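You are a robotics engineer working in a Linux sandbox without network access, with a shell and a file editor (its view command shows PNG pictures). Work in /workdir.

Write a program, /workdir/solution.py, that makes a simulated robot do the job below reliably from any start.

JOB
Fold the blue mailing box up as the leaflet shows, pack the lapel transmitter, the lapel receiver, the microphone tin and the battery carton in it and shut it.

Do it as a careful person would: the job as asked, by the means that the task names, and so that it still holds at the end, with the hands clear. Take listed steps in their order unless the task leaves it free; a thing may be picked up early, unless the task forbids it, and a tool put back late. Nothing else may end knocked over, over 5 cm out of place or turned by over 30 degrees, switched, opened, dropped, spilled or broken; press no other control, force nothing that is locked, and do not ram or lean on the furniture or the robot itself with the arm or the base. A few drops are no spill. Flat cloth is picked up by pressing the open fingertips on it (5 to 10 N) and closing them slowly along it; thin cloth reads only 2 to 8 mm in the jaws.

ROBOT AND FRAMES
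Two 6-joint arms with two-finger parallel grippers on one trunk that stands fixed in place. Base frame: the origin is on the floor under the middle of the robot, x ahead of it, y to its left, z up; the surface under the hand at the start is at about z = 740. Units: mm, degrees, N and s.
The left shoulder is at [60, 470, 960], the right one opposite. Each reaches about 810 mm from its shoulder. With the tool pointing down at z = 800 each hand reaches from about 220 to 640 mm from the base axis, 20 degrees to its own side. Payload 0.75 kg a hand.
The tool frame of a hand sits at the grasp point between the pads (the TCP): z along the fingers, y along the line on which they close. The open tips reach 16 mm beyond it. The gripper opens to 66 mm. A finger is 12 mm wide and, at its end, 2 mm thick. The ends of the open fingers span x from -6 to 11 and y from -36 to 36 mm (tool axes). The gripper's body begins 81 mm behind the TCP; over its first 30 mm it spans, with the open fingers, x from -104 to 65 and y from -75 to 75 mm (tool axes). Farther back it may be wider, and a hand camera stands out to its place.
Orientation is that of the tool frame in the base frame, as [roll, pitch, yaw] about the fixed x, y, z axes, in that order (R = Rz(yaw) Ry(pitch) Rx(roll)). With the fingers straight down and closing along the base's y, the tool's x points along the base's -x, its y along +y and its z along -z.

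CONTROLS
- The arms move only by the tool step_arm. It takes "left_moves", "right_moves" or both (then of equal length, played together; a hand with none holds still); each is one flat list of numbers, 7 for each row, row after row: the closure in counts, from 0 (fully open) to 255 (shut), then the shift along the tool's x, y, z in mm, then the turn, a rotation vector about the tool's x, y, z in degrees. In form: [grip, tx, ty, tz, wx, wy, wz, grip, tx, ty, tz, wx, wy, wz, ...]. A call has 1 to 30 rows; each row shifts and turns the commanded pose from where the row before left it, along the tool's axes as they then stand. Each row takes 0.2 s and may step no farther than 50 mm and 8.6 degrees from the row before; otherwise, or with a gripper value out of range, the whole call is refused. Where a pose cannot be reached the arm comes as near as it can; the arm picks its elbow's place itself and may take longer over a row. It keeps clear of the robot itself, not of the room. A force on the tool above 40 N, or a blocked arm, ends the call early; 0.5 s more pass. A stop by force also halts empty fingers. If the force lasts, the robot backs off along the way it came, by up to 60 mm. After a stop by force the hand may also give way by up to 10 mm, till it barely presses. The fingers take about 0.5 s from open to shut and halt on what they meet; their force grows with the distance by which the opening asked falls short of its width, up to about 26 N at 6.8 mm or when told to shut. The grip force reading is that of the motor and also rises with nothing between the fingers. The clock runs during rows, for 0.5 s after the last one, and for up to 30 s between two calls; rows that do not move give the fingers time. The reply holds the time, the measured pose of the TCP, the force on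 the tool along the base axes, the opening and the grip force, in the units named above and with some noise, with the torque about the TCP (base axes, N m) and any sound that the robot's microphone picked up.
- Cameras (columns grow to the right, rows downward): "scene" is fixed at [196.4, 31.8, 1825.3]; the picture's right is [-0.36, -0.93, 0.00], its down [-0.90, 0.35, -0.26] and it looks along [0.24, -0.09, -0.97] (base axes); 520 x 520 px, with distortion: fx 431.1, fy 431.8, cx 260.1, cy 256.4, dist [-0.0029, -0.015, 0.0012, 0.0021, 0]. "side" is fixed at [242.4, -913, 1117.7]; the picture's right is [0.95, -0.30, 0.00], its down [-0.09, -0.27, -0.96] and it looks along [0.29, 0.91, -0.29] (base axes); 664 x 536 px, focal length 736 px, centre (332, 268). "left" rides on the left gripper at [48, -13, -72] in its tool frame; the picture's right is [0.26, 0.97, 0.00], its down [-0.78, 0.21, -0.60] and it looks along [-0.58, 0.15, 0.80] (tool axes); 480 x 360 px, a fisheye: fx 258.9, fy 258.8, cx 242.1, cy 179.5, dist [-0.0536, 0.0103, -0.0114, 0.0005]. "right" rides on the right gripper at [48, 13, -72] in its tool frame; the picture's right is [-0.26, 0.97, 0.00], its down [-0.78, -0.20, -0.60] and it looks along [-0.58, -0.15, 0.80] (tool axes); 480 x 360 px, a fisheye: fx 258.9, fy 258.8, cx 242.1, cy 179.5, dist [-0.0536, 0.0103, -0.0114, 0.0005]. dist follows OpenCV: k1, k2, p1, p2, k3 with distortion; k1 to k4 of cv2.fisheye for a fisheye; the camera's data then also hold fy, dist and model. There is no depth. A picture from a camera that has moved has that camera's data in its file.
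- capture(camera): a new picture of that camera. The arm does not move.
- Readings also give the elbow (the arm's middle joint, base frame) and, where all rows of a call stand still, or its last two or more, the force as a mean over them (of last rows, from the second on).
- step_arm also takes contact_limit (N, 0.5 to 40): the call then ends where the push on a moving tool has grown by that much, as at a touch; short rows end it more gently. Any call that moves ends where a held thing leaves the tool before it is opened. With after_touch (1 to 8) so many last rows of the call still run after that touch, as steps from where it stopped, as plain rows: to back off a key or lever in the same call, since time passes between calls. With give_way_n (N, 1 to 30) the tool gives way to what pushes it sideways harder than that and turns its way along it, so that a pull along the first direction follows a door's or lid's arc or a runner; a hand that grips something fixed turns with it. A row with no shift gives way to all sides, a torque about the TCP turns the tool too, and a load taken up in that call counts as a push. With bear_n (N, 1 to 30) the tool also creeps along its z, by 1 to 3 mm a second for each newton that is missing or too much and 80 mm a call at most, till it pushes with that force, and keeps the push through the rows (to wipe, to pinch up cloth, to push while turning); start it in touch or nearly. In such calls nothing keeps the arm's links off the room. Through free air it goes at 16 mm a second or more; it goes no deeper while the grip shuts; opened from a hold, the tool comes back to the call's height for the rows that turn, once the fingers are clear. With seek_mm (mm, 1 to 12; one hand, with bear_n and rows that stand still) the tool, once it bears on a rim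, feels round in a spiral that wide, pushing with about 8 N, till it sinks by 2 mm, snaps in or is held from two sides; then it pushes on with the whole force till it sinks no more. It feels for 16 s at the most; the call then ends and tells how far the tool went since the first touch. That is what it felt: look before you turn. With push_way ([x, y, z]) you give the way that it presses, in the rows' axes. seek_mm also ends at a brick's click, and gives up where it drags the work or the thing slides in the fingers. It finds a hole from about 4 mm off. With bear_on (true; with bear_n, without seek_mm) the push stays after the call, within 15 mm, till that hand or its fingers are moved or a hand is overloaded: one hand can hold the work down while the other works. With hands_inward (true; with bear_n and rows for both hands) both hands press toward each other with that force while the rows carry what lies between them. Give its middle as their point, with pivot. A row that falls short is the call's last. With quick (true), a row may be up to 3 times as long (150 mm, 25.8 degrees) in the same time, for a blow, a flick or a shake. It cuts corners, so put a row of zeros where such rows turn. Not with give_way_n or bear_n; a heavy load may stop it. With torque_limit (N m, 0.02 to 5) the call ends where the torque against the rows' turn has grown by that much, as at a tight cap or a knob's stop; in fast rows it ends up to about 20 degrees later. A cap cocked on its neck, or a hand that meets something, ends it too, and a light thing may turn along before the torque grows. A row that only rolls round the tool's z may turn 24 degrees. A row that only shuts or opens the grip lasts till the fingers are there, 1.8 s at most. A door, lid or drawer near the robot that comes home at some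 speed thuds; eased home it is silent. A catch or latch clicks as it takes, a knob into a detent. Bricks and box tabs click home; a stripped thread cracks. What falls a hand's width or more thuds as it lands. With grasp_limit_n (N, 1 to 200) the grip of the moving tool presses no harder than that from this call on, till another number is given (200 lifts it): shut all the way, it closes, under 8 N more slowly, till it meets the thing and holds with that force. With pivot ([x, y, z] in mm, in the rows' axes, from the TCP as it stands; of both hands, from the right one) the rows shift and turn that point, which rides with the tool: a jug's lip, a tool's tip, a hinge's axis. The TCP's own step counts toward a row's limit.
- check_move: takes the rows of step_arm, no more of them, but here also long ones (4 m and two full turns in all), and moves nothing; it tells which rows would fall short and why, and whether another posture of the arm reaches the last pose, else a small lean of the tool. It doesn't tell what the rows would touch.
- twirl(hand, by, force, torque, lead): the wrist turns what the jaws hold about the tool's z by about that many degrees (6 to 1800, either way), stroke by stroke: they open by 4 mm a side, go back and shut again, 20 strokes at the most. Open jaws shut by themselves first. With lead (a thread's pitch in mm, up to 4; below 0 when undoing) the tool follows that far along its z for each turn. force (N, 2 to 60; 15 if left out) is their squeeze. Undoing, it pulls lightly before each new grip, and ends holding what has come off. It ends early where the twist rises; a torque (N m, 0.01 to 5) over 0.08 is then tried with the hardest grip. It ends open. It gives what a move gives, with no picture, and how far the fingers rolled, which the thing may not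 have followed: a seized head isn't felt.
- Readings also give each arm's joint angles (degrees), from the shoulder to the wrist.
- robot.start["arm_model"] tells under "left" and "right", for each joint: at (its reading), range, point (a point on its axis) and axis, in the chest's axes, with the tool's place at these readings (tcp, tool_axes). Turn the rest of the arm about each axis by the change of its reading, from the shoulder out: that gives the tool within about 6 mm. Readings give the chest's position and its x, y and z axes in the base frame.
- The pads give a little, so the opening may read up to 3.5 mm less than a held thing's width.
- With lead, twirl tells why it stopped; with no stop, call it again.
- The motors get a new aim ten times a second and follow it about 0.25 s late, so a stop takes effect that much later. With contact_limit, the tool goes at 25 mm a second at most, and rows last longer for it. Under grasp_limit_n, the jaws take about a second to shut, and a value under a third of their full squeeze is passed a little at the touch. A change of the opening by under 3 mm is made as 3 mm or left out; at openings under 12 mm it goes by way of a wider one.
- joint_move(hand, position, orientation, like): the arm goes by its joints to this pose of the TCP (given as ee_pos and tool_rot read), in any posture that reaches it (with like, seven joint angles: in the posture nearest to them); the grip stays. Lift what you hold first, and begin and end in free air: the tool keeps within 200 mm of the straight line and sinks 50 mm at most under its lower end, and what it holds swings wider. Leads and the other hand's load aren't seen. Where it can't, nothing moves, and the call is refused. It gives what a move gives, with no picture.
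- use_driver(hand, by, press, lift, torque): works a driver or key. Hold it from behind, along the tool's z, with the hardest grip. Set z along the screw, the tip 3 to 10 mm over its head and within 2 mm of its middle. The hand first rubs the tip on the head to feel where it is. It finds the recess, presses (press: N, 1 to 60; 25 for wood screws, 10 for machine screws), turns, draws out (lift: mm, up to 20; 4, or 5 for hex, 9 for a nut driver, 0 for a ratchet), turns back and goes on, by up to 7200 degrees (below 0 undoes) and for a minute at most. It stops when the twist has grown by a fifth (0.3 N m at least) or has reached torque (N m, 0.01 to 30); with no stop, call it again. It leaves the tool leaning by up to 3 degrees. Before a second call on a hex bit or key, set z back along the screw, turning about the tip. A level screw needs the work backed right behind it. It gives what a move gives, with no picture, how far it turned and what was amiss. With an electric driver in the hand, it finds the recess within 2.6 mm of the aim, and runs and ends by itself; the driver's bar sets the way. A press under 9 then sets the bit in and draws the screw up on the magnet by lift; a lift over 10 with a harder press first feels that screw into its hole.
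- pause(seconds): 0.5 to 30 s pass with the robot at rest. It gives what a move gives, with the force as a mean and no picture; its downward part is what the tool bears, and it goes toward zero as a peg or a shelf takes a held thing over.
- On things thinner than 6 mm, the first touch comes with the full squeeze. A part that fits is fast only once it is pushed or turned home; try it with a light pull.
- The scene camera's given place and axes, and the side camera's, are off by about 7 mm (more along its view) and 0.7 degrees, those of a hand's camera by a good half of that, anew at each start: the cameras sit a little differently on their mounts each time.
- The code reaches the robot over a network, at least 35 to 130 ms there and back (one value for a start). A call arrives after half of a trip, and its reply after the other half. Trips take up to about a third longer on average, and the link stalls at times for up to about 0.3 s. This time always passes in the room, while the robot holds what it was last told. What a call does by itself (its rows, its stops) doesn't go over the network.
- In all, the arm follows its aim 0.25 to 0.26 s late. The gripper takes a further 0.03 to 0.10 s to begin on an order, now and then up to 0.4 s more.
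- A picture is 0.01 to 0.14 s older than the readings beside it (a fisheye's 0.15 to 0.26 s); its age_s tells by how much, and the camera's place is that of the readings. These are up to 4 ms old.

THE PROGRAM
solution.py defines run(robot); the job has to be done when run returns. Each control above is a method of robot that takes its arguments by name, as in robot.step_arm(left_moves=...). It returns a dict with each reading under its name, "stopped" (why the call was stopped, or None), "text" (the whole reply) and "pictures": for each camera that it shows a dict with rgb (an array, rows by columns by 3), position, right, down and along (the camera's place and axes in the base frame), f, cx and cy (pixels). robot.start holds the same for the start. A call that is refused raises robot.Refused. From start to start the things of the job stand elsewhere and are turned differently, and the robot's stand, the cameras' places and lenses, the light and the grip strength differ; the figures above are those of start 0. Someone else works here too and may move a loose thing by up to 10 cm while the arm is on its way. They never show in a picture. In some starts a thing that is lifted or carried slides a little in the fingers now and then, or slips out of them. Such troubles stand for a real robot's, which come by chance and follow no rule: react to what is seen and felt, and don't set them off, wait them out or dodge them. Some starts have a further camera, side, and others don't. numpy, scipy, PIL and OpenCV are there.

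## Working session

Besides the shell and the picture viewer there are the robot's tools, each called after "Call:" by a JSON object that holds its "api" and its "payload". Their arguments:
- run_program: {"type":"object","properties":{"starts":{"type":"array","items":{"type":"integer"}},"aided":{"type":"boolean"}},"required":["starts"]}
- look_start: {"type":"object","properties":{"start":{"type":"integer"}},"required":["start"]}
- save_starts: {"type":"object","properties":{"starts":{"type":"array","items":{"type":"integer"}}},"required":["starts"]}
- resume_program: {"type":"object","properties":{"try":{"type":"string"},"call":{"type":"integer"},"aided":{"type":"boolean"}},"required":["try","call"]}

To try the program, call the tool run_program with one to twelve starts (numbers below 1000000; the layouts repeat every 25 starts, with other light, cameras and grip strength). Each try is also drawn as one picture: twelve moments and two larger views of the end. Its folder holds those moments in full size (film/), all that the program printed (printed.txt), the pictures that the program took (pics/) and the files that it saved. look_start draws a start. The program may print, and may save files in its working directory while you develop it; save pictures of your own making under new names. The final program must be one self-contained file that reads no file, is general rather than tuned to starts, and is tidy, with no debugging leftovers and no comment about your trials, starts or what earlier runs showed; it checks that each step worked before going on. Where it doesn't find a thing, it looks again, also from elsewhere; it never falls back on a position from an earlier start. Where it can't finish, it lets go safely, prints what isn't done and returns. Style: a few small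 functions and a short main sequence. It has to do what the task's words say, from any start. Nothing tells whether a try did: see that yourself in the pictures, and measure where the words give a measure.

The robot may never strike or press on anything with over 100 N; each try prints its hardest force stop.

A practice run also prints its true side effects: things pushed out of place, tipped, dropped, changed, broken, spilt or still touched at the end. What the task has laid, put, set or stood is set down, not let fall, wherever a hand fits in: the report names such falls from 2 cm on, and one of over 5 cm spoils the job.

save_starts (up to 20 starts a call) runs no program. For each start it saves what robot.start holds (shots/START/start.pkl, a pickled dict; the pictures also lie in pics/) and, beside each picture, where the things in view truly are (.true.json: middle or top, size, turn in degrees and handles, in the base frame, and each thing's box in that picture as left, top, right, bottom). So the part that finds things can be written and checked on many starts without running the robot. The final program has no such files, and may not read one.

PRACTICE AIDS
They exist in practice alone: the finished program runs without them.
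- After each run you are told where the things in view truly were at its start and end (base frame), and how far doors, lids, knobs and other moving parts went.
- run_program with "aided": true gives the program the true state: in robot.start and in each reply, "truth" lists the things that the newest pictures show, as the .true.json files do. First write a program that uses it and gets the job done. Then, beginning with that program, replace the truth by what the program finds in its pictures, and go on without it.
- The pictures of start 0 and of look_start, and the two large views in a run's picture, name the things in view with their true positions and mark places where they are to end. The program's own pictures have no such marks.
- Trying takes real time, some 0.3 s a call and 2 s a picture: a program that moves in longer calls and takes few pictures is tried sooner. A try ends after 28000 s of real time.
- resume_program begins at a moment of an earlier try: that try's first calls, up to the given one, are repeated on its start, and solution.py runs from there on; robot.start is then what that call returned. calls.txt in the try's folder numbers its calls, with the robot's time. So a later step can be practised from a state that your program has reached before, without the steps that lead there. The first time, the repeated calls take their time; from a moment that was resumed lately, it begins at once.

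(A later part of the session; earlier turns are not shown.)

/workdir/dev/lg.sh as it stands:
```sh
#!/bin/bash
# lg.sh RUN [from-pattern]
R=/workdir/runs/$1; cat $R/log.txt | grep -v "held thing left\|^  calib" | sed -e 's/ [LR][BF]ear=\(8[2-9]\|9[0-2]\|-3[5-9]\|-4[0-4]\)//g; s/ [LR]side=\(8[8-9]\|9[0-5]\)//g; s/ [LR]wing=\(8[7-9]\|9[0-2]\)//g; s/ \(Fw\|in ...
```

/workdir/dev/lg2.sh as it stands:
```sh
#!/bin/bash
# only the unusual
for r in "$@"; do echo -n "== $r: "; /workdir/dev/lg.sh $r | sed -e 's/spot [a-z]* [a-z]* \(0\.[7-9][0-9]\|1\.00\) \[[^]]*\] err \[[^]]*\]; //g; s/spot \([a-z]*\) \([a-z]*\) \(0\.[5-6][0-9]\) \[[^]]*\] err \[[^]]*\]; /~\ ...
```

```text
truly, at the start (base frame, mm): blue mailing box middle [487.0, 7.0, 741.0], turned -3.0 degrees; lapel transmitter middle [560.0, -352.0, 750.0], turned -130.0 degrees; blue mailing box inside top [487.0, 9.0, 743.0], turned -3.0 degrees; lapel receiver middle [291.0, -279.0, 750.0], turned -151.0 degrees; microphone tin middle [354.0, 395.0, 749.0], turned -131.0 degrees; battery carton middle [312.0, 298.0, 748.0], turned -9.0 degrees; blue mailing box left back ear middle [366.0, 122.0, 741.0], turned to 0.0 degrees (shut 90.0, open 0.0); blue mailing box left front ear middle [353.0, -92.0, 741.0], turned to -0.0 degrees (shut 90.0, open 0.0); blue mailing box left side middle [359.0, 15.0, 741.0], turned to 0.0 degrees (shut 90.0, open 0.0); blue mailing box left lid wing middle [383.0, 229.0, 741.0], turned to 0.0 degrees (shut 90.0, open 0.0); blue mailing box front wall middle [480.0, -101.0, 741.0], turned to -0.0 degrees (shut 90.0, open 0.0); blue mailing box back wall middle [493.0, 115.0, 741.0], turned to -0.0 degrees (shut 90.0, open 0.0); blue mailing box wall top middle [478.0, -131.0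, 741.0], turned to -0.0 degrees (shut 90.0, open 0.0); blue mailing box inner wall middle [477.0, -160.0, 741.0], turned to -0.0 degrees (shut 90.0, open 0.0); blue mailing box lid middle [500.0, 218.0, 741.0], turned to 0.0 degrees (shut 90.0, open 0.0)
truly, at the end (base frame, mm): blue mailing box middle [408.0, -9.0, 741.0], turned 2.0 degrees; lapel transmitter middle [449.0, -31.0, 753.0], turned -86.0 degrees; blue mailing box inside top [408.0, -7.0, 743.0], turned 2.0 degrees; lapel receiver middle [357.0, -34.0, 753.0], turned 93.0 degrees; microphone tin middle [444.0, 23.0, 752.0], turned 161.0 degrees; battery carton middle [361.0, 21.0, 751.0], turned 89.0 degrees; blue mailing box left front ear middle [338.0, -89.0, 768.0], turned to 89.6 degrees (shut 90.0, open 0.0); blue mailing box wall top middle [411.0, -88.0, 794.0], turned to 91.1 degrees (shut 90.0, open 0.0); blue mailing box front wall middle [411.0, -91.0, 768.0], turned to 89.5 degrees (shut 90.0, open 0.0); blue mailing box left back ear middle [334.0, 67.0, 768.0], turned to 89.5 degrees (shut 90.0, open 0.0); blue mailing box inner wall middle [411.0, -84.0, 768.0], turned to 88.1 degrees (shut 90.0, open 0.0)
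truly, parts that move: blue mailing box left back ear turns from 90 (shut) to 0 (open) degrees: 0 at the start, -49.6 to 152.6 on the way, 89.5 at the end; blue mailing box left front ear turns from 90 (shut) to 0 (open) degrees: -0 at the start, -49.7 to 154.1 on the way, 89.6 at the end; blue mailing box left side turns from 90 (shut) to 0 (open) degrees: 0 at the start, 0 to 152.5 on the way, 89.7 at the end; blue mailing box left lid wing turns from 90 (shut) to 0 (open) degrees: 0 at the start, 0 to 148.3 on the way, 88.1 at the end; blue mailing box front wall turns from 90 (shut) to 0 (open) degrees: -0 at the start, -0 to 90.5 on the way, 89.5 at the end; blue mailing box back wall turns from 90 (shut) to 0 (open) degrees: -0 at the start, -0.2 to 90.5 on the way, 87.7 at the end; blue mailing box wall top turns from 90 (shut) to 0 (open) degrees: -0 at the start, -0 to 97.6 on the way, 91.1 at the end; blue mailing box inner wall turns from 90 (shut) to 0 (open) degrees: -0 at the start, -0 to 102.4 on the way, 88.1 at the end

start 124: the program ran to its end; ended at 1252 s after 571 calls; force stops 0; side effects: none; picture: runs/117_start124/film.png
truly, at the start (base frame, mm): blue mailing box middle [420.0, -53.0, 741.0], turned 5.0 degrees; lapel transmitter middle [496.0, -461.0, 750.0], turned -166.0 degrees; blue mailing box inside top [420.0, -52.0, 743.0], turned 5.0 degrees; lapel receiver middle [406.0, -351.0, 750.0], turned -98.0 degrees; microphone tin middle [652.0, 244.0, 749.0], turned 166.0 degrees; battery carton middle [534.0, 273.0, 748.0], turned -36.0 degrees; blue mailing box back wall middle [411.0, 55.0, 741.0], turned to -0.0 degrees (shut 90.0, open 0.0); blue mailing box left back ear middle [283.0, 43.0,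 741.0], turned to 0.0 degrees (shut 90.0, open 0.0); blue mailing box left lid wing middle [285.0, 151.0, 741.0], turned to 0.0 degrees (shut 90.0, open 0.0); blue mailing box lid middle [402.0, 157.0, 741.0], turned to 0.0 degrees (shut 90.0, open 0.0); blue mailing box left side middle [292.0, -64.0, 741.0], turned to 0.0 degrees (shut 90.0, open 0.0); blue mailing box wall top middle [432.0, -191.0, 741.0], turned to -0.0 degrees (shut 90.0, open 0.0); blue mailing box front wall middle [429.0, -161.0, 741.0], turned to -0.0 degrees (shut 90.0, open 0.0); blue mailing box inner wall middle [434.0, -220.0, 741.0], turned to -0.0 degrees (shut 90.0, open 0.0); blue mailing box left front ear middle [301.0, -171.0, 741.0], turned to -0.0 degrees (shut 90.0, open 0.0); blue mailing box lid flap middle [394.0, 255.0, 741.0], turned to 0.0 degrees (shut 90.0, open 0.0)
truly, at the end (base frame, mm): blue mailing box middle [402.0, -16.0, 741.0], turned 2.0 degrees; lapel transmitter middle [447.0, -38.0, 753.0], turned -86.0 degrees; blue mailing box inside top [402.0, -14.0, 743.0], turned 2.0 degrees; lapel receiver middle [363.0, -42.0, 753.0], turned -87.0 degrees; microphone tin middle [441.0, 25.0, 752.0], turned 145.0 degrees; battery carton middle [361.0, 13.0, 751.0], turned -91.0 degrees; blue mailing box left front ear middle [332.0, -97.0, 768.0], turned to 89.6 degrees (shut 90.0, open 0.0); blue mailing box wall top middle [404.0, -94.0, 795.0], turned to 89.4 degrees (shut 90.0, open 0.0); blue mailing box front wall middle [404.0, -98.0, 768.0], turned to 89.5 degrees (shut 90.0, open 0.0); blue mailing box inner wall middle [404.0, -91.0, 769.0], turned to 89.8 degrees (shut 90.0, open 0.0); blue mailing box lid flap middle [404.0, -86.0, 766.0], turned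 to 85.1 degrees (shut 90.0, open 0.0); blue mailing box left back ear middle [327.0, 60.0, 768.0], turned to 89.5 degrees (shut 90.0, open 0.0)
truly, parts that move: blue mailing box back wall turns from 90 (shut) to 0 (open) degrees: -0 at the start, -0.2 to 90.5 on the way, 87.8 at the end; blue mailing box left back ear turns from 90 (shut) to 0 (open) degrees: 0 at the start, -50.9 to 152.5 on the way, 89.5 at the end; blue mailing box left lid wing turns from 90 (shut) to 0 (open) degrees: 0 at the start, 0 to 146.5 on the way, 88.1 at the end; blue mailing box lid turns from 90 (shut) to 0 (open) degrees: 0 at the start, -1.1 to 94.7 on the way, 94.7 at the end; blue mailing box left side turns from 90 (shut) to 0 (open) degrees: 0 at the start, 0 to 152.7 on the way, 89.7 at the end; blue mailing box wall top turns from 90 (shut) to 0 (open) degrees: -0 at the start, -0 to 97.4 on the way, 89.4 at the end; blue mailing box front wall turns from 90 (shut) to 0 (open) degrees: -0 at the start, -0 to 90.5 on the way, 89.5 at the end; blue mailing box inner wall turns from 90 (shut) to 0 (open) degrees: -0 at the start, -0 to 110 on the way, 89.8 at the end

start 125: the program ran to its end; ended at 1252 s after 583 calls; force stops 1, the hardest at 40 N; side effects: none; picture: runs/117_start125/film.png
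truly, at the start (base frame, mm): blue mailing box middle [452.0, -38.0, 741.0], turned 27.0 degrees; lapel transmitter middle [674.0, -376.0, 750.0], turned 16.0 degrees; blue mailing box inside top [451.0, -36.0, 743.0], turned 27.0 degrees; lapel receiver middle [312.0, -278.0, 750.0], turned 162.0 degrees; microphone tin middle [365.0, 353.0, 749.0], turned 36.0 degrees; battery carton middle [714.0, 270.0, 748.0], turned -85.0 degrees; blue mailing box lid middle [355.0, 150.0, 741.0], turned to -0.0 degrees (shut 90.0, open 0.0); blue mailing box left front ear middle [387.0, -192.0, 741.0], turned to -0.0 degrees (shut 90.0, open 0.0); blue mailing box left lid wing middle [249.0, 99.0, 741.0], turned to 0.0 degrees (shut 90.0, open 0.0); blue mailing box lid flap middle [310.0, 237.0, 741.0], turned to 0.0 degrees (shut 90.0, open 0.0); blue mailing box back wall middle [402.0, 58.0, 741.0], turned to -0.0 degrees (shut 90.0, open 0.0); blue mailing box left side middle [338.0, -97.0, 741.0], turned to 0.0 degrees (shut 90.0, open 0.0); blue mailing box right lid wing middle [458.0, 207.0, 741.0], turned to 0.0 degrees (shut 90.0, open 0.0); blue mailing box left back ear middle [288.0, -1.0, 741.0], turned to 0.0 degrees (shut 90.0, open 0.0); blue mailing box front wall middle [501.0, -134.0, 741.0], turned to -0.0 degrees (shut 90.0, open 0.0); blue mailing box wall top middle [515.0, -161.0, 741.0], turned to -0.0 degrees (shut 90.0, open 0.0)
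truly, at the end (base frame, mm): blue mailing box middle [408.0, -15.0, 741.0], turned 2.0 degrees; lapel transmitter middle [444.0, -37.0, 753.0], turned 94.0 degrees; blue mailing box inside top [408.0, -13.0, 743.0], turned 2.0 degrees; lapel receiver middle [361.0, -41.0, 753.0], turned 91.0 degrees; microphone tin middle [443.0, 22.0, 752.0], turned -25.0 degrees; battery carton middle [360.0, 14.0, 751.0], turned -89.0 degrees; blue mailing box left front ear middle [338.0, -95.0, 768.0], turned to 89.6 degrees (shut 90.0, open 0.0); blue mailing box wall top middle [410.0, -94.0, 794.0], turned to 90.5 degrees (shut 90.0, open 0.0); blue mailing box front wall middle [410.0, -97.0, 768.0], turned to 89.5 degrees (shut 90.0, open 0.0); blue mailing box inner wall middle [410.0, -90.0, 768.0], turned to 88.7 degrees (shut 90.0, open 0.0); blue mailing box left back ear middle [333.0, 61.0, 768.0], turned to 89.5 degrees (shut 90.0, open 0.0); blue mailing box lid flap middle [410.0, -85.0, 767.0], turned to 85.5 degrees (shut 90.0, open 0.0)
truly, parts that move: blue mailing box lid turns from 90 (shut) to 0 (open) degrees: -0 at the start, -1 to 94.7 on the way, 94.2 at the end; blue mailing box left front ear turns from 90 (shut) to 0 (open) degrees: -0 at the start, -54.7 to 152.7 on the way, 89.6 at the end; blue mailing box left lid wing turns from 90 (shut) to 0 (open) degrees: 0 at the start, 0 to 146.5 on the way, 88.1 at the end; blue mailing box lid flap turns from 90 (shut) to 0 (open) degrees: 0 at the start, 0 to 124.3 on the way, 85.5 at the end; blue mailing box back wall turns from 90 (shut) to 0 (open) degrees: -0 at the start, -0.2 to 90.5 on the way, 87.8 at the end; blue mailing box left side turns from 90 (shut) to 0 (open) degrees: 0 at the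 start, 0 to 153.7 on the way, 89.7 at the end; blue mailing box right lid wing turns from 90 (shut) to 0 (open) degrees: 0 at the start, 0 to 161.1 on the way, 88.8 at the end; blue mailing box left back ear turns from 90 (shut) to 0 (open) degrees: 0 at the start, -54.7 to 153.9 on the way, 89.5 at the end

start 126: the program ran to its end; ended at 432 s after 230 calls; force stops 0; side effects: none; picture: runs/117_start126/film.png
truly, at the start (base frame, mm): blue mailing box middle [389.0, -157.0, 741.0], turned -3.0 degrees; lapel transmitter middle [559.0, -528.0, 750.0], turned -101.0 degrees; blue mailing box inside top [389.0, -155.0, 743.0], turned -3.0 degrees; lapel receiver middle [445.0, -467.0, 750.0], turned 23.0 degrees; microphone tin middle [399.0, 285.0, 749.0], turned -160.0 degrees; battery carton middle [274.0, 321.0, 748.0], turned 97.0 degrees; blue mailing box front wall middle [383.0, -265.0, 741.0], turned to -0.0 degrees (shut 90.0, open 0.0); blue mailing box wall top middle [382.0, -295.0, 741.0], turned to -0.0 degrees (shut 90.0, open 0.0); blue mailing box inner wall middle [380.0, -324.0, 741.0], turned to -0.0 degrees (shut 90.0, open 0.0); blue mailing box left front ear middle [256.0, -257.0, 741.0], turned to -0.0 degrees (shut 90.0, open 0.0); blue mailing box left lid wing middle [284.0, 64.0, 741.0], turned to 0.0 degrees (shut 90.0, open 0.0); blue mailing box left back ear middle [267.0, -42.0, 741.0], turned to 0.0 degrees (shut 90.0, open 0.0); blue mailing box right front ear middle [511.0, -271.0, 741.0], turned to -0.0 degrees (shut 90.0, open 0.0); blue mailing box left side middle [261.0, -150.0, 741.0], turned to 0.0 degrees (shut 90.0, open 0.0); blue mailing box lid middle [401.0, 54.0, 741.0],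 turned to 0.0 degrees (shut 90.0, open 0.0); blue mailing box back wall middle [395.0, -48.0, 741.0], turned to -0.0 degrees (shut 90.0, open 0.0)
truly, at the end (base frame, mm): blue mailing box middle [389.0, -157.0, 741.0], turned -3.0 degrees; lapel transmitter middle [496.0, -432.0, 759.0], turned -90.0 degrees; blue mailing box inside top [389.0, -155.0, 743.0], turned -3.0 degrees; lapel receiver middle [443.0, -467.0, 750.0], turned 23.0 degrees; microphone tin middle [424.0, 446.0, 749.0], turned -131.0 degrees; battery carton middle [385.0, 536.0, 748.0], turned 126.0 degrees; blue mailing box inner wall middle [380.0, -324.0, 741.0], turned to -0.0 degrees (shut 90.0, open 0.0); blue mailing box left front ear middle [256.0, -257.0, 741.0], turned to -0.0 degrees (shut 90.0, open 0.0); blue mailing box wall top middle [382.0, -295.0, 741.0], turned to -0.0 degrees (shut 90.0, open 0.0); blue mailing box front wall middle [383.0, -265.0, 741.0], turned to -0.0 degrees (shut 90.0, open 0.0); blue mailing box left side middle [261.0, -150.0, 741.0], turned to 0.0 degrees (shut 90.0, open 0.0); blue mailing box right front ear middle [511.0, -271.0, 741.0], turned to -0.0 degrees (shut 90.0, open 0.0); blue mailing box lid flap middle [406.0, 153.0, 741.0], turned to 0.0 degrees (shut 90.0, open 0.0); blue mailing box right side middle [517.0, -164.0, 741.0], turned to 0.0 degrees (shut 90.0, open 0.0)
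truly, parts that move: blue mailing box front wall turns from 90 (shut) to 0 (open) degrees: -0 at the start, -0 to -0 on the way, -0 at the end; blue mailing box wall top turns from 90 (shut) to 0 (open) degrees: -0 at the start, -0 to -0 on the way, -0 at the end; blue mailing box inner wall turns from 90 (shut) to 0 (open) degrees: -0 at the start, -0 to -0 on the way, -0 at the end; blue mailing box left front ear turns from 90 (shut) to 0 (open) degrees: -0 at the start, -0 to -0 on the way, -0 at the end; blue mailing box left lid wing turns from 90 (shut) to 0 (open) degrees: 0 at the start, 0 to 0 on the way, 0 at the end; blue mailing box left back ear turns from 90 (shut) to 0 (open) degrees: 0 at the start, 0 to 0 on the way, 0 at the end; blue mailing box right front ear turns from 90 (shut) to 0 (open) degrees: -0 at the start, -0 to -0 on the way, -0 at the end; blue mailing box left side turns from 90 (shut) to 0 (open) degrees: 0 at the start, 0 to 0 on the way, 0 at the end
Stopped: the battery carton is nowhere to be seen. Not done: make room for folding, survey the work place, raise the sides, turn the ears in, roll the front wall in and lock its tabs, fold the back wall up, fold the lid's wings, fold the lid's flap, set the box ready for packing, pack the lapel transmitter, pack the lapel receiver, pack the microphone tin, pack the battery carton, shut the lid.

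start 127: the program ran to its end; ended at 1187 s after 572 calls; force stops 0; side effects: none; picture: runs/117_start127/film.png
truly, at the start (base frame, mm): blue mailing box middle [450.0, 103.0, 741.0], turned 3.0 degrees; lapel transmitter middle [385.0, -352.0, 750.0], turned 41.0 degrees; blue mailing box inside top [450.0, 105.0, 743.0], turned 3.0 degrees; lapel receiver middle [537.0, -336.0, 750.0], turned -178.0 degrees; microphone tin middle [277.0, 434.0, 749.0], turned 39.0 degrees; battery carton middle [424.0, 505.0, 748.0], turned 158.0 degrees; blue mailing box left front ear middle [329.0, -12.0, 741.0], turned to -0.0 degrees (shut 90.0, open 0.0); blue mailing box left side middle [322.0, 96.0, 741.0], turned to 0.0 degrees (shut 90.0, open 0.0); blue mailing box wall top middle [458.0, -34.0, 741.0], turned to -0.0 degrees (shut 90.0, open 0.0); blue mailing box front wall middle [456.0, -5.0, 741.0], turned to -0.0 degrees (shut 90.0, open 0.0); blue mailing box inner wall middle [460.0, -64.0, 741.0], turned to -0.0 degrees (shut 90.0, open 0.0); blue mailing box left back ear middle [316.0, 203.0, 741.0], turned to 0.0 degrees (shut 90.0, open 0.0); blue mailing box left lid wing middle [320.0, 311.0, 741.0], turned to 0.0 degrees (shut 90.0, open 0.0); blue mailing box back wall middle [443.0, 212.0, 741.0], turned to -0.0 degrees (shut 90.0, open 0.0); blue mailing box lid middle [437.0, 314.0, 741.0], turned to 0.0 degrees (shut 90.0, open 0.0); blue mailing box lid flap middle [431.0, 413.0, 741.0], turned to 0.0 degrees (shut 90.0, open 0.0)
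truly, at the end (base frame, mm): blue mailing box middle [403.0, -13.0, 741.0], turned 1.0 degrees; lapel transmitter middle [436.0, -37.0, 753.0], turned 96.0 degrees; blue mailing box inside top [403.0, -11.0, 743.0], turned 1.0 degrees; lapel receiver middle [355.0, -38.0, 753.0], turned 92.0 degrees; microphone tin middle [442.0, 26.0, 752.0], turned -35.0 degrees; battery carton middle [358.0, 16.0, 751.0], turned 91.0 degrees; blue mailing box left front ear middle [332.0, -92.0, 768.0], turned to 89.6 degrees (shut 90.0, open 0.0); blue mailing box wall top middle [405.0, -91.0, 794.0], turned to 90.5 degrees (shut 90.0, open 0.0); blue mailing box front wall middle [405.0, -95.0, 768.0], turned to 89.5 degrees (shut 90.0, open 0.0); blue mailing box inner wall middle [405.0, -87.0, 768.0], turned to 88.7 degrees (shut 90.0, open 0.0); blue mailing box left back ear middle [329.0, 64.0, 768.0], turned to 89.5 degrees (shut 90.0, open 0.0); blue mailing box lid flap middle [405.0, -83.0, 768.0], turned to 85.7 degrees (shut 90.0, open 0.0)
truly, parts that move: blue mailing box left front ear turns from 90 (shut) to 0 (open) degrees: -0 at the start, -52.6 to 150 on the way, 89.6 at the end; blue mailing box left side turns from 90 (shut) to 0 (open) degrees: 0 at the start, 0 to 153 on the way, 89.8 at the end; blue mailing box wall top turns from 90 (shut) to 0 (open) degrees: -0 at the start, -0 to 97.3 on the way, 90.5 at the end; blue mailing box front wall turns from 90 (shut) to 0 (open) degrees: -0 at the start, -0 to 90.5 on the way, 89.5 at the end; blue mailing box inner wall turns from 90 (shut) to 0 (open) degrees: -0 at the start, -0 to 100.4 on the way, 88.7 at the end; blue mailing box left back ear turns from 90 (shut) to 0 (open) degrees: 0 at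 the start, -52.5 to 152.4 on the way, 89.5 at the end; blue mailing box left lid wing turns from 90 (shut) to 0 (open) degrees: 0 at the start, 0 to 148.9 on the way, 88.1 at the end; blue mailing box back wall turns from 90 (shut) to 0 (open) degrees: -0 at the start, -0.2 to 90.5 on the way, 88.1 at the end

start 128: the program ran to its end; ended at 1186 s after 568 calls; force stops 1, the hardest at 40 N; side effects: none; picture: runs/117_start128/film.png
truly, at the start (base frame, mm): blue mailing box middle [413.0, -109.0, 741.0], turned 7.0 degrees; lapel transmitter middle [642.0, -336.0, 750.0], turned -158.0 degrees; blue mailing box inside top [413.0, -107.0, 743.0], turned 7.0 degrees; lapel receiver middle [407.0, -406.0, 750.0], turned -148.0 degrees; microphone tin middle [526.0, 289.0, 749.0], turned 114.0 degrees; battery carton middle [354.0, 322.0, 748.0], turned 98.0 degrees; blue mailing box lid middle [388.0, 101.0, 741.0], turned to 0.0 degrees (shut 90.0, open 0.0); blue mailing box left lid wing middle [271.0, 90.0, 741.0], turned to 0.0 degrees (shut 90.0, open 0.0); blue mailing box back wall middle [401.0, -1.0, 741.0], turned to -0.0 degrees (shut 90.0, open 0.0); blue mailing box left back ear middle [274.0, -17.0, 741.0], turned to 0.0 degrees (shut 90.0, open 0.0); blue mailing box lid flap middle [377.0, 199.0, 741.0], turned to 0.0 degrees (shut 90.0, open 0.0); blue mailing box right lid wing middle [505.0, 118.0, 741.0], turned to 0.0 degrees (shut 90.0, open 0.0); blue mailing box left side middle [286.0, -124.0, 741.0], turned to 0.0 degrees (shut 90.0, open 0.0); blue mailing box left front ear middle [299.0, -231.0, 741.0], turned to -0.0 degrees (shut 90.0, open 0.0); blue mailing box right back ear middle [528.0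, 13.0, 741.0], turned to 0.0 degrees (shut 90.0, open 0.0); blue mailing box front wall middle [426.0, -217.0, 741.0], turned to -0.0 degrees (shut 90.0, open 0.0)
truly, at the end (base frame, mm): blue mailing box middle [409.0, -16.0, 741.0], turned 2.0 degrees; lapel transmitter middle [453.0, -37.0, 753.0], turned -87.0 degrees; blue mailing box inside top [409.0, -14.0, 743.0], turned 2.0 degrees; lapel receiver middle [368.0, -43.0, 753.0], turned -89.0 degrees; microphone tin middle [447.0, 24.0, 752.0], turned 53.0 degrees; battery carton middle [364.0, 14.0, 751.0], turned 92.0 degrees; blue mailing box left front ear middle [340.0, -97.0, 768.0], turned to 89.6 degrees (shut 90.0, open 0.0); blue mailing box wall top middle [412.0, -95.0, 795.0], turned to 90.2 degrees (shut 90.0, open 0.0); blue mailing box front wall middle [412.0, -98.0, 768.0], turned to 89.5 degrees (shut 90.0, open 0.0); blue mailing box inner wall middle [412.0, -91.0, 768.0], turned to 89.1 degrees (shut 90.0, open 0.0); blue mailing box lid flap middle [411.0, -86.0, 766.0], turned to 85.1 degrees (shut 90.0, open 0.0); blue mailing box left back ear middle [334.0, 60.0, 768.0], turned to 89.5 degrees (shut 90.0, open 0.0)
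truly, parts that move: blue mailing box lid turns from 90 (shut) to 0 (open) degrees: 0 at the start, -1 to 94.6 on the way, 94.6 at the end; blue mailing box left lid wing turns from 90 (shut) to 0 (open) degrees: 0 at the start, 0 to 148.9 on the way, 88.3 at the end; blue mailing box back wall turns from 90 (shut) to 0 (open) degrees: -0 at the start, -0.2 to 90.5 on the way, 87.9 at the end; blue mailing box left back ear turns from 90 (shut) to 0 (open) degrees: 0 at the start, -57.8 to 152.6 on the way, 89.5 at the end; blue mailing box lid flap turns from 90 (shut) to 0 (open) degrees: 0 at the start, 0 to 118.3 on the way, 85.1 at the end; blue mailing box right lid wing turns from 90 (shut) to 0 (open) degrees: 0 at the start, 0 to 159.4 on the way, 88.1 at the end; blue mailing box left side turns from 90 (shut) to 0 (open) degrees: 0 at the start, 0 to 154.5 on the way, 89.7 at the end; blue mailing box left front ear turns from 90 (shut) to 0 (open) degrees: -0 at the start, -57.9 to 152.2 on the way, 89.6 at the end

start 129: the program ran to its end; ended at 1206 s after 575 calls; force stops 1, the hardest at 40 N; side effects: none; picture: runs/117_start129/film.png
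truly, at the start (base frame, mm): blue mailing box middle [380.0, -31.0, 741.0], turned 20.0 degrees; lapel transmitter middle [582.0, -278.0, 750.0], turned 11.0 degrees; blue mailing box inside top [380.0, -29.0, 743.0], turned 20.0 degrees; lapel receiver middle [617.0, -388.0, 750.0], turned -92.0 degrees; microphone tin middle [431.0, 357.0, 749.0], turned 63.0 degrees; battery carton middle [626.0, 308.0, 748.0], turned -44.0 degrees; blue mailing box lid middle [308.0, 168.0, 741.0], turned to -0.0 degrees (shut 90.0, open 0.0); blue mailing box back wall middle [343.0, 71.0, 741.0], turned to -0.0 degrees (shut 90.0, open 0.0); blue mailing box right lid wing middle [418.0, 211.0, 741.0], turned to 0.0 degrees (shut 90.0, open 0.0); blue mailing box left front ear middle [297.0, -176.0, 741.0], turned to -0.0 degrees (shut 90.0, open 0.0); blue mailing box left lid wing middle [197.0, 131.0, 741.0], turned to 0.0 degrees (shut 90.0, open 0.0); blue mailing box right back ear middle [464.0, 114.0, 741.0], turned to 0.0 degrees (shut 90.0, open 0.0); blue mailing box lid flap middle [275.0, 260.0, 741.0], turned to 0.0 degrees (shut 90.0, open 0.0); blue mailing box front wall middle [417.0, -133.0, 741.0], turned to -0.0 degrees (shut 90.0, open 0.0); blue mailing box left side middle [260.0, -75.0, 741.0], turned to 0.0 degrees (shut 90.0, open 0.0); blue mailing box left back ear middle [223.0, 26.0, 741.0], turned to 0.0 degrees (shut 90.0, open 0.0)
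truly, at the end (base frame, mm): blue mailing box middle [409.0, -13.0, 741.0], turned 2.0 degrees; lapel transmitter middle [453.0, -34.0, 753.0], turned -89.0 degrees; blue mailing box inside top [409.0, -11.0, 743.0], turned 2.0 degrees; lapel receiver middle [364.0, -38.0, 753.0], turned -88.0 degrees; microphone tin middle [447.0, 25.0, 752.0], turned -3.0 degrees; battery carton middle [362.0, 15.0, 751.0], turned -88.0 degrees; blue mailing box left front ear middle [339.0, -93.0, 768.0], turned to 89.6 degrees (shut 90.0, open 0.0); blue mailing box wall top middle [411.0, -91.0, 795.0], turned to 89.1 degrees (shut 90.0, open 0.0); blue mailing box front wall middle [411.0, -94.0, 768.0], turned to 89.5 degrees (shut 90.0, open 0.0); blue mailing box left back ear middle [335.0, 64.0, 768.0], turned to 89.5 degrees (shut 90.0, open 0.0); blue mailing box inner wall middle [411.0, -87.0, 769.0], turned to 90.1 degrees (shut 90.0, open 0.0); blue mailing box lid flap middle [411.0, -83.0, 767.0], turned to 85.5 degrees (shut 90.0, open 0.0)
truly, parts that move: blue mailing box lid turns from 90 (shut) to 0 (open) degrees: -0 at the start, -0.4 to 94.3 on the way, 94.3 at the end; blue mailing box back wall turns from 90 (shut) to 0 (open) degrees: -0 at the start, -0.1 to 90.5 on the way, 87.7 at the end; blue mailing box right lid wing turns from 90 (shut) to 0 (open) degrees: 0 at the start, 0 to 158.7 on the way, 88.1 at the end; blue mailing box left front ear turns from 90 (shut) to 0 (open) degrees: -0 at the start, -50.5 to 151.3 on the way, 89.6 at the end; blue mailing box left lid wing turns from 90 (shut) to 0 (open) degrees: 0 at the start, 0 to 149 on the way, 88.5 at the end; blue mailing box right back ear turns from 90 (shut) to 0 (open) degrees: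 0 at the start, -70.4 to 150.2 on the way, 89.5 at the end; blue mailing box lid flap turns from 90 (shut) to 0 (open) degrees: 0 at the start, 0 to 119.6 on the way, 85.5 at the end; blue mailing box front wall turns from 90 (shut) to 0 (open) degrees: -0 at the start, -0 to 90.5 on the way, 89.5 at the end

start 130: the program ran to its end; ended at 1355 s after 647 calls; force stops 0; side effects: none; picture: runs/117_start130/film.png
truly, at the start (base frame, mm): blue mailing box middle [451.0, -54.0, 741.0], turned 17.0 degrees; lapel transmitter middle [473.0, -329.0, 750.0], turned -14.0 degrees; blue mailing box inside top [451.0, -52.0, 743.0], turned 17.0 degrees; lapel receiver middle [628.0, -361.0, 750.0], turned -119.0 degrees; microphone tin middle [562.0, 298.0, 749.0], turned 133.0 degrees; battery carton middle [512.0, 439.0, 748.0], turned -14.0 degrees; blue mailing box left front ear middle [359.0, -193.0, 741.0], turned to -0.0 degrees (shut 90.0, open 0.0); blue mailing box left side middle [328.0, -90.0, 741.0], turned to 0.0 degrees (shut 90.0, open 0.0); blue mailing box front wall middle [482.0, -157.0, 741.0], turned to -0.0 degrees (shut 90.0, open 0.0); blue mailing box wall top middle [491.0, -186.0, 741.0], turned to -0.0 degrees (shut 90.0, open 0.0); blue mailing box inner wall middle [499.0, -214.0, 741.0], turned to -0.0 degrees (shut 90.0, open 0.0); blue mailing box left back ear middle [297.0, 13.0, 741.0], turned to 0.0 degrees (shut 90.0, open 0.0); blue mailing box left lid wing middle [277.0, 118.0, 741.0], turned to 0.0 degrees (shut 90.0, open 0.0); blue mailing box lid middle [390.0, 149.0, 741.0], turned to 0.0 degrees (shut 90.0, open 0.0); blue mailing box back wall middle [420.0, 50.0, 741.0], turned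 to -0.0 degrees (shut 90.0, open 0.0); blue mailing box lid flap middle [362.0, 243.0, 741.0], turned to 0.0 degrees (shut 90.0, open 0.0)
truly, at the end (base frame, mm): blue mailing box middle [397.0, -10.0, 741.0], turned 0.0 degrees; lapel transmitter middle [440.0, -33.0, 753.0], turned -89.0 degrees; blue mailing box inside top [397.0, -9.0, 743.0], turned 0.0 degrees; lapel receiver middle [357.0, -36.0, 753.0], turned -90.0 degrees; microphone tin middle [435.0, 19.0, 752.0], turned 107.0 degrees; battery carton middle [351.0, 18.0, 751.0], turned -89.0 degrees; blue mailing box left front ear middle [326.0, -89.0, 768.0], turned to 89.6 degrees (shut 90.0, open 0.0); blue mailing box wall top middle [398.0, -89.0, 794.0], turned to 91.7 degrees (shut 90.0, open 0.0); blue mailing box left back ear middle [324.0, 68.0, 768.0], turned to 89.5 degrees (shut 90.0, open 0.0); blue mailing box front wall middle [398.0, -92.0, 768.0], turned to 89.5 degrees (shut 90.0, open 0.0); blue mailing box inner wall middle [398.0, -85.0, 768.0], turned to 87.5 degrees (shut 90.0, open 0.0)
truly, parts that move: blue mailing box left front ear turns from 90 (shut) to 0 (open) degrees: -0 at the start, -54.2 to 152.1 on the way, 89.6 at the end; blue mailing box left side turns from 90 (shut) to 0 (open) degrees: 0 at the start, 0 to 153.5 on the way, 89.8 at the end; blue mailing box front wall turns from 90 (shut) to 0 (open) degrees: -0 at the start, -0 to 90.5 on the way, 89.5 at the end; blue mailing box wall top turns from 90 (shut) to 0 (open) degrees: -0 at the start, -0 to 97.6 on the way, 91.7 at the end; blue mailing box inner wall turns from 90 (shut) to 0 (open) degrees: -0 at the start, -0 to 109.4 on the way, 87.5 at the end; blue mailing box left back ear turns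 from 90 (shut) to 0 (open) degrees: 0 at the start, -54.1 to 154.1 on the way, 89.5 at the end; blue mailing box left lid wing turns from 90 (shut) to 0 (open) degrees: 0 at the start, 0 to 149.4 on the way, 88.1 at the end; blue mailing box lid turns from 90 (shut) to 0 (open) degrees: 0 at the start, -1.1 to 94.7 on the way, 94.7 at the end

start 131: the program ran to its end; ended at 1263 s after 587 calls; force stops 1, the hardest at 40 N; side effects: none; picture: runs/117_start131/film.png
truly, at the start (base frame, mm): blue mailing box middle [403.0, -41.0, 741.0], turned 12.0 degrees; lapel transmitter middle [248.0, -291.0, 750.0], turned -82.0 degrees; blue mailing box inside top [403.0, -40.0, 743.0], turned 12.0 degrees; lapel receiver middle [442.0, -377.0, 750.0], turned -112.0 degrees; microphone tin middle [329.0, 447.0, 749.0], turned 140.0 degrees; battery carton middle [499.0, 368.0, 748.0], turned 66.0 degrees; blue mailing box left front ear middle [300.0, -173.0, 741.0], turned to -0.0 degrees (shut 90.0, open 0.0); blue mailing box left side middle [278.0, -67.0, 741.0], turned to 0.0 degrees (shut 90.0, open 0.0); blue mailing box front wall middle [425.0, -147.0, 741.0], turned to -0.0 degrees (shut 90.0, open 0.0); blue mailing box wall top middle [431.0, -177.0, 741.0], turned to -0.0 degrees (shut 90.0, open 0.0); blue mailing box inner wall middle [437.0, -205.0, 741.0], turned to -0.0 degrees (shut 90.0, open 0.0); blue mailing box lid middle [360.0, 166.0, 741.0], turned to 0.0 degrees (shut 90.0, open 0.0); blue mailing box left lid wing middle [244.0, 145.0, 741.0], turned to 0.0 degrees (shut 90.0, open 0.0); blue mailing box lid flap middle [340.0, 262.0, 741.0], turned to 0.0 degrees (shut 90.0, open 0.0); blue mailing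 box back wall middle [381.0, 65.0, 741.0], turned to -0.0 degrees (shut 90.0, open 0.0); blue mailing box left back ear middle [256.0, 38.0, 741.0], turned to 0.0 degrees (shut 90.0, open 0.0)
truly, at the end (base frame, mm): blue mailing box middle [395.0, -5.0, 741.0], turned 1.0 degrees; lapel transmitter middle [439.0, -27.0, 753.0], turned -85.0 degrees; blue mailing box inside top [395.0, -4.0, 743.0], turned 1.0 degrees; lapel receiver middle [353.0, -31.0, 753.0], turned -88.0 degrees; microphone tin middle [433.0, 31.0, 752.0], turned 61.0 degrees; battery carton middle [349.0, 24.0, 751.0], turned 91.0 degrees; blue mailing box left front ear middle [324.0, -85.0, 768.0], turned to 89.6 degrees (shut 90.0, open 0.0); blue mailing box wall top middle [396.0, -84.0, 795.0], turned to 90.4 degrees (shut 90.0, open 0.0); blue mailing box left back ear middle [322.0, 72.0, 768.0], turned to 89.5 degrees (shut 90.0, open 0.0); blue mailing box front wall middle [396.0, -87.0, 768.0], turned to 89.5 degrees (shut 90.0, open 0.0); blue mailing box inner wall middle [396.0, -80.0, 768.0], turned to 88.8 degrees (shut 90.0, open 0.0)
truly, parts that move: blue mailing box left front ear turns from 90 (shut) to 0 (open) degrees: -0 at the start, -62.9 to 150.7 on the way, 89.6 at the end; blue mailing box left side turns from 90 (shut) to 0 (open) degrees: 0 at the start, 0 to 156.1 on the way, 89.8 at the end; blue mailing box front wall turns from 90 (shut) to 0 (open) degrees: -0 at the start, -0 to 90.5 on the way, 89.5 at the end; blue mailing box wall top turns from 90 (shut) to 0 (open) degrees: -0 at the start, -0 to 97.2 on the way, 90.4 at the end; blue mailing box inner wall turns from 90 (shut) to 0 (open) degrees: -0 at the start, -0 to 110.3 on the way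, 88.8 at the end; blue mailing box lid turns from 90 (shut) to 0 (open) degrees: 0 at the start, -0.8 to 94.4 on the way, 94.3 at the end; blue mailing box left lid wing turns from 90 (shut) to 0 (open) degrees: 0 at the start, 0 to 146.5 on the way, 88.1 at the end; blue mailing box lid flap turns from 90 (shut) to 0 (open) degrees: 0 at the start, 0 to 122.4 on the way, 85.5 at the end
```

```bash
cd /workdir; dev/lg2.sh $(ls runs | grep ^117_ | grep -v 126); dev/lg.sh 117_start126 | cut -c1-3500; ls runs/117_start126/pics | wc -l
```

```text
== 117_start120: L12 176 side -1 ok L7  LFear=-30; 217 turn_ears -1 ok  LBear=-30; 273 roll_front; 306 {'stopped in row 1 (left hand)': 'F 40 N; 309 click; ok  inw=87 wtop=92; L10 L7 L4 479 pack transmitter; nf off [-8 -2]; ok; 493 pack receiver; nf off [-11 -1]; ok; 507 pack tin; nf off [-6 -5]; ok; 521 pack carton; nf off [-6 -5]; ok; 535 shut ok  flap=85; 
== 117_start121: 39 clr tin; TROUBLE 44 the tin is not in the fingers') [417, -71] -10; 63 clr carton; ~left carton 0.62; ok; L10 161 side -1 ok L6  LFear=-25; 201 turn_ears -1 ok  LBear=-25; 250 roll_front; 283 {'stopped in row 1 (left hand)': 'F 40 N; 286 click; ok  inw=86 wtop=93; 298 back ok  inw=87 wtop=92; 326 wing 1 ok L12  inw=87 wtop=92; 379 wing -1 ok L6  wtop=92; 419 flap ok L6 wtop=92; 444 bring_between_hands ok wtop=92; 466 pack transmitter; spot scene carton 0.55 NOT FOUND; TROUBLE 475 the transmitter is not in the fingers') [403, -9] 0 wtop=92; 481 pack transmitter; spot scene carton 0.55 NOT FOUND; off [-2 0]; ok wtop=92; 497 pack receiver; spot scene carton 0.55 NOT FOUND; off [1 -2]; ok wtop=92; 511 pack tin; spot scene carton 0.54 NOT FOUND; off [-5 -4]; ok wtop=92; 525 pack carton; spot scene carton 0.55 NOT FOUND; ~left carton 0.62; off [-3 -3]; ok wtop=92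; 539 shut ok; 
== 117_start122: 34 clr transmitter; ~scene receiver 0.60; ok; 50 clr receiver; ~scene receiver 0.60; ok; L9 180 side -1 ok L5  LFear=-33; 219 turn_ears -1 ok  LBear=-33; rf 313 back; covered flap 0.08; ok; L10 L6 L5 [-11 -3] [-10 -3] [-5 -3] [-5 -5] 534 shut ok  flap=85; 
== 117_start123: 50 clr receiver; ~right receiver 0.67; ok; L11 175 side -1 ok L6  LFear=-23; 215 turn_ears -1 ok  LBear=-23; rf 317 back; covered flap 0.05; ok  wtop=92; 345 wing 1 ok L9  wtop=92; 388 wing -1 ok L7  wtop=92; 429 flap ok L5 wtop=92; 460 bring_between_hands ok wtop=92; [-6 -1] [-12 -1] [-5 -7] [-6 -2] 531 shut ok; 
== 117_start124: L11 156 side -1 ok L6  LFear=-25; 196 turn_ears -1 ok  LBear=-25; rf L10 L7 L6 451 pack transmitter; nf off [-1 -2]; ok; 465 pack receiver; nf off [0 -3]; ok; 479 pack tin; nf off [-2 0]; ok; 493 pack carton; nf TROUBLE 499 the carton is not in the fingers') [401, -15] 2; 505 pack carton; nf off [1 -3]; ok; 523 shut ok  flap=85; 
== 117_start125: 63 clr tin; spot scene receiver 0.48 NOT FOUND; ok; 76 clr carton; spot scene receiver 0.48 NOT FOUND; ok; L11 182 side -1 ok L5  LFear=-28; 221 turn_ears -1 ok  LBear=-28; 270 roll_front; 299 {'stopped in row 1 (left hand)': 'F 40 N; 306 click; ok  inw=87 wtop=92; L10 L8 L6 479 pack transmitter; spot scene receiver 0.48 NOT FOUND; off [-10 -1]; ok; 493 pack receiver; spot scene receiver 0.48 NOT FOUND; off [-8 -3]; ok; [-6 -2] [-6 -3] 535 shut ok  flap=86; 
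== 117_start127: 34 clr transmitter; spot scene carton 0.53 NOT FOUND; ok; 50 clr receiver; spot scene carton 0.53 NOT FOUND; ok; 63 clr tin; spot scene carton 0.54 NOT FOUND; ok; 76 clr carton; spot scene carton 0.50 NOT FOUND; ok; L10 167 side -1 ok L5  LFear=-27; 206 turn_ears -1 ok  LBear=-27; rf L11 L7 L7 453 pack transmitter; spot scene carton 0.51 NOT FOUND; off [-12 -4]; ok; 467 pack receiver; spot scene carton 0.54 NOT FOUND; off [-9 -1]; ok; 481 pack tin; spot scene carton 0.55 NOT FOUND; off [-2 -1]; ok; 495 pack carton; spot scene carton 0.54 NOT FOUND; TROUBLE 504 the carton is not in the fingers') [403, -14] 1; [-4 -3] 524 shut ok  flap=86; 
== 117_start128: 64 clr carton; ~left carton 0.57; ok; L9 161 side -1 ok L6  LFear=-29; 201 turn_ears -1 ok  LBear=-29; 250 roll_front; 284 {'stopped in row 1 (left hand)': 'F 40 N; 287 click; ok; L9 L6 L5 449 pack transmitter; nf off [-2 -2]; ok; 463 pack receiver; nf TROUBLE 472 the receiver is not in the fingers') [408, -13] 1; 478 pack receiver; nf off [-2 -4]; ok; 492 pack tin; nf off [-3 0]; ok; 506 pack carton; nf ~left carton 0.58; off [-4 -1]; ok; 520 shut ok  flap=85; 
== 117_start129: L11 175 side -1 ok L6  LFear=-26; 215 turn_ears -1 ok  LBear=-26; 271 roll_front; 303 {'stopped in row 1 (left hand)': 'F 40 N; 306 click; ok; L9 L7 L7 [-3 -1] [-6 -2] [-3 -1] [-6 -4] 527 shut ok  flap=86; 
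== 117_start130: L12 171 side -1 ok L4  LFear=-27; 209 turn_ears -1 ok  LBear=-27; rf 311 back ok  inw=87 wtop=92; 339 wing 1 ok L9  inw=87 wtop=92; 389 wing -1 ok L8  inw=87 wtop=92; 431 flap; lift 19 MISS 7,36; covered flap 1; TROUBLE 462 the flap has not stayed folded') [433, -148] 3 inw=87 wtop=92; 468 flap ok L6 L5  inw=87 wtop=92; 506 bring_between_hands ok  inw=87 wtop=92; [-3 -1] [-1 -3] [-3 -10] 570 pack carton; TROUBLE 579 the carton is not in the fingers') [398, -13] 0 inw=87 wtop=92; [-6 -4] 599 shut ok  wtop=92; 
== 117_start131: L11 175 side -1 ok L6  LFear=-33; 215 turn_ears -1 ok  LBear=-33; 271 roll_front; 300 {'stopped in row 1 (left hand)': 'F 40 N; 306 click; ok  inw=87 wtop=92; L10 L6 L5 [-1 -1] [-2 -2] [-3 -2] [-5 -2] 539 shut ok; 
0 find_blank ok; 4 survey ok; 34 clr transmitter; spot scene receiver 0.43 NOT FOUND; spot scene carton 0.74 [278. 313. 12.] err [4. -8. 5.]; spot right transmitter 0.74 [492. -440. 0.] err [-4. -8. 0.]; ok; 50 clr receiver; spot scene transmitter 0.47 NOT FOUND; spot scene receiver 0.43 NOT FOUND; spot scene carton 0.74 [278. 313. 12.] err [4. -8. 5.]; spot left receiver 0.32 NOT FOUND; ok; 59 clr tin; spot scene transmitter 0.43 NOT FOUND; spot scene receiver 0.43 NOT FOUND; spot scene carton 0.74 [278. 313. 12.] err [4. -8. 5.]; ok; 72 clr carton; spot scene transmitter 0.43 NOT FOUND; spot scene receiver 0.43 NOT FOUND; spot scene carton 0.74 [278. 313. 12.] err [4. -8. 5.]; spot left carton 0.53 NOT FOUND; TROUBLE 83 Trouble('the carton is not where it was put') [389, -157] -3; 89 clr carton; spot scene transmitter 0.43 NOT FOUND; spot scene receiver 0.43 NOT FOUND; spot scene carton 0.51 NOT FOUND; spot left carton 0.49 NOT FOUND; spot right carton -0.00 NOT FOUND; spot left carton 0.45 NOT FOUND; spot right carton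 -0.00 NOT FOUND; spot left carton 0.36 NOT FOUND; spot right carton -0.00 NOT FOUND; spot left carton 0.32 NOT FOUND; spot right carton -0.00 NOT FOUND; spot left carton 0.48 NOT FOUND; spot right carton -0.00 NOT FOUND; TROUBLE 130 Trouble('the carton is nowhere to be seen') [389, -157] -3; 136 clr carton; spot scene transmitter 0.46 NOT FOUND; spot scene receiver 0.43 NOT FOUND; spot scene carton 0.50 NOT FOUND; spot left carton 0.49 NOT FOUND; spot right carton -0.00 NOT FOUND; spot left carton 0.46 NOT FOUND; spot right carton -0.00 NOT FOUND; spot left carton 0.28 NOT FOUND; spot right carton -0.00 NOT FOUND; spot left carton 0.31 NOT FOUND; spot right carton -0.00 NOT FOUND; spot left carton 0.48 NOT FOUND; spot right carton -0.00 NOT FOUND; TROUBLE 177 Trouble('the carton is nowhere to be seen') [389, -157] -3; 183 clr carton; spot scene transmitter 0.41 NOT FOUND; spot scene receiver 0.43 NOT FOUND; spot scene carton 0.51 NOT FOUND; spot left carton 0.48 NOT FOUND; spot right carton 0.00 NOT FOUND; spot left carton 0.47 NOT FOUND; spot right carton -0.00 NOT FOUND; spot left carton 0.42 NOT FOUND; spot right carton -0.00 NOT FOUND; spot left carton 0.33 NOT FOUND; spot right carton -0.00 NOT FOUND; spot left carton 0.49 NOT FOUND; spot right carton -0.00 NOT FOUND; TROUBLE 224 Trouble('the carton is nowhere to be seen') [389, -157] -3; 
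Stopped: the battery carton is nowhere to be seen. Not done: make room for folding, survey the work place, raise the sides, turn the ears in, roll the front wall in and lock its tabs, fold the back wall up, fold the lid's wings, fold the lid's flap, set the box ready for packing, pack the lapel transmitter, pack the lapel receiver, pack the microphone tin, pack the battery carton, shut the lid.
128
```

View /workdir/runs/117_start126/film.png

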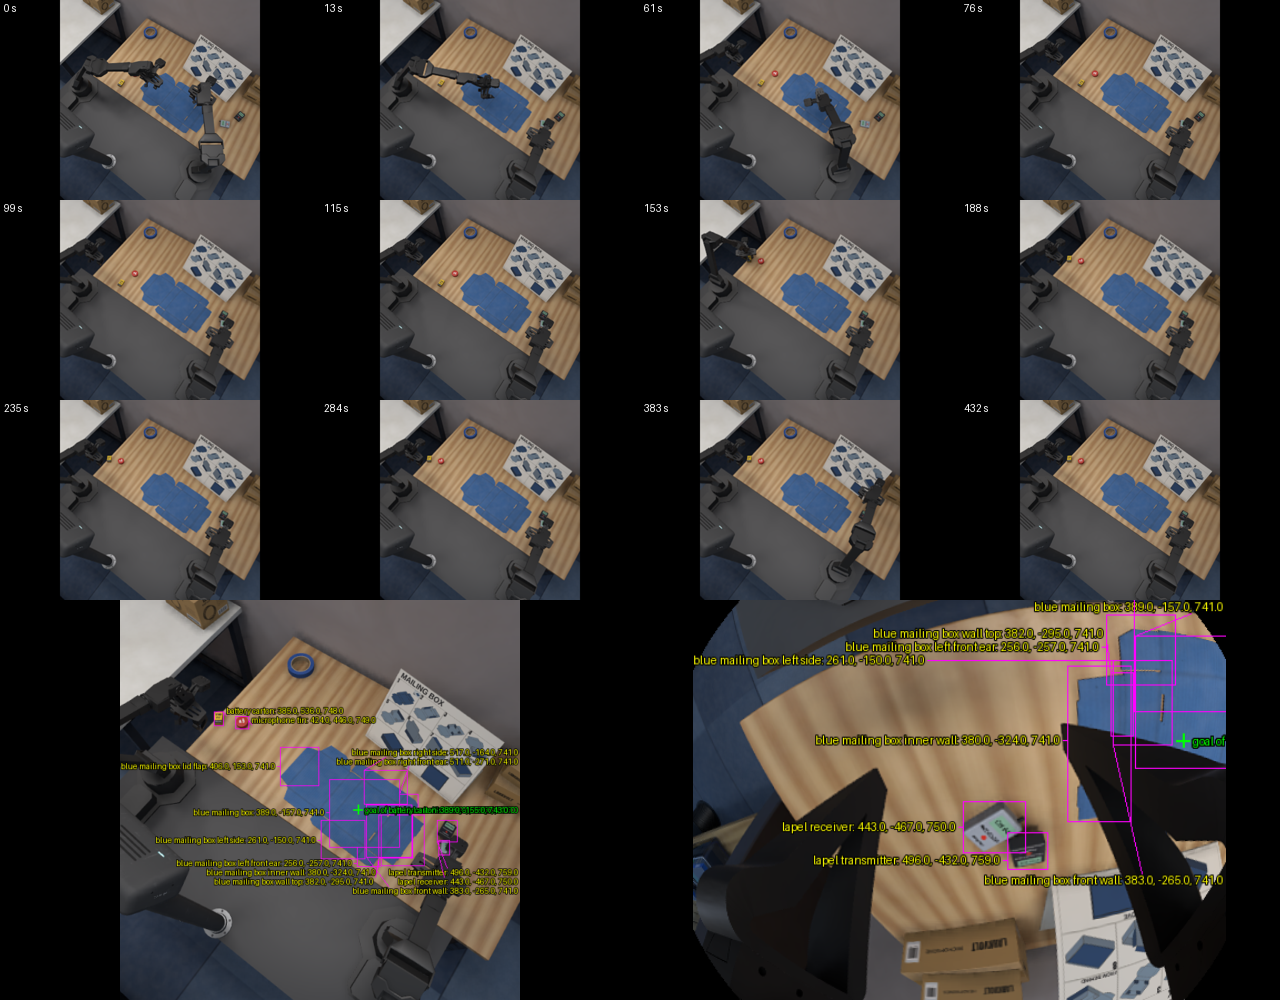

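```bash
cd /workdir; cat dev/t_items.py; ls shots | tr '\n' ' '; ls runs/117_start126/pics | head -60 | tr '\n' ' '; cat runs/117_start126/pics/$(ls runs/117_start126/pics | grep json | head -1) | head -c 900
```

```text
import glob,json,pickle,sys,os
src=''.join(open(f).read() for f in sorted(glob.glob('/workdir/dev/p[0-9]*.py'))); exec(src)
np.set_printoptions(precision=2,suppress=True,linewidth=200)
class R:
    def __init__(s,st): s.start=st
    def capture(s,camera): return s.start
def load(s):
    st=pickle.load(open('/workdir/shots/%d/start.pkl'%s,'rb')); A=Arms(R(st))
    tr={t['name']:t for t in json.load(open('/workdir/shots/%d/pics/000_scene.true.json'%s))['things']}
    return A,tr
def crop(pic,c,span=110,mm=1.0,z=750):
    X,Y=np.meshgrid(np.arange(c[0]+span/2,c[0]-span/2,-mm),np.arange(c[1]+span/2,c[1]-span/2,-mm),indexing='ij')
    return sample(pic['rgb'],project(pic,pic['camera'],np.stack([X,Y,np.full_like(X,z)],-1)))
STARTS=sorted(int(os.path.basename(d)) for d in glob.glob('/workdir/shots/*'))
if __name__=='__main__':
    from PIL import Image
    sc=[0]; _m=match_item
    def match_item(*a):
        r=_m(*a); sc[0]=r[0]; return r
    ims=[]
    for s in STARTS:
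        A,tr=load(s); pic=look(A); out=[]
        for it in microphone_set():
            t=tr.get(it.name); ok=spot_item(pic,it)
            px=project(pic,pic['camera'],np.array([t['centre']])) if t else None
            vis=t and sample(pic['colours']['seen'],px[None])[0,0]>0.5
            e=np.linalg.norm(it.place[:2]-t['centre'][:2]) if ok and t else -1
            if vis and (sc[0]<0.72 or e>22) or (not vis and ok and (e>22 or e<0)):
                out.append('%s %.2f e%d%s'%(it.name.split()[1],sc[0],e,'' if vis else ' hidden'))
                if t: im=crop(pic,t['centre']); cv2.putText(im,str(s),(2,12),0,0.45,(255,255,255)); ims.append(im)
        if out: print(s,*out,sep=' | ')
    ims+=[ims[0]*0]*(-len(ims)%8)
    Image.fromarray(np.vstack([np.hstack(ims[i:i+8]) for i in range(0,len(ims),8)])).save('/tmp/m.png')
0 1 10 100 101 102 103 104 105 106 107 108 109 11 110 111 112 113 114 115 116 117 118 119 12 13 14 15 16 17 18 19 2 20 21 22 23 24 3 4 5 6 7 8 9 000_left.json 000_left.png 000_right.json 000_right.png 000_scene.json 000_scene.png 000_side.json 000_side.png 005_scene.json 005_scene.png 006_scene.json 006_scene.png 009_left.json 009_left.png 011_left.json 011_left.png 014_left.json 014_left.png 016_left.json 016_left.png 019_left.json 019_left.png 021_left.json 021_left.png 027_right.json 027_right.png 029_right.json 029_right.png 032_right.json 032_right.png 034_right.json 034_right.png 037_right.json 037_right.png 039_right.json 039_right.png 043_scene.json 043_scene.png 048_scene.json 048_scene.png 050_right.json 050_right.png 061_right.json 061_right.png 065_scene.json 065_scene.png 067_left.json 067_left.png 072_right.json 072_right.png 076_scene.json 076_scene.png 078_left.json 078_left.png 088_left.json 088_left.png 092_scene.json 092_scene.png 094_left.json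 094_left.png {"position": [240.4, 18.3, 1143.0], "right": [-0.2515, 0.9676, 0.0231], "down": [0.7836, 0.1895, 0.5915], "along": [0.5681, 0.1668, -0.8059], "f": 258.9, "cx": 242.1, "cy": 179.5, "fy": 258.8, "dist": [-0.0536, 0.0103, -0.0114, 0.0005], "model": "fisheye", "age_s": 0.198}
```

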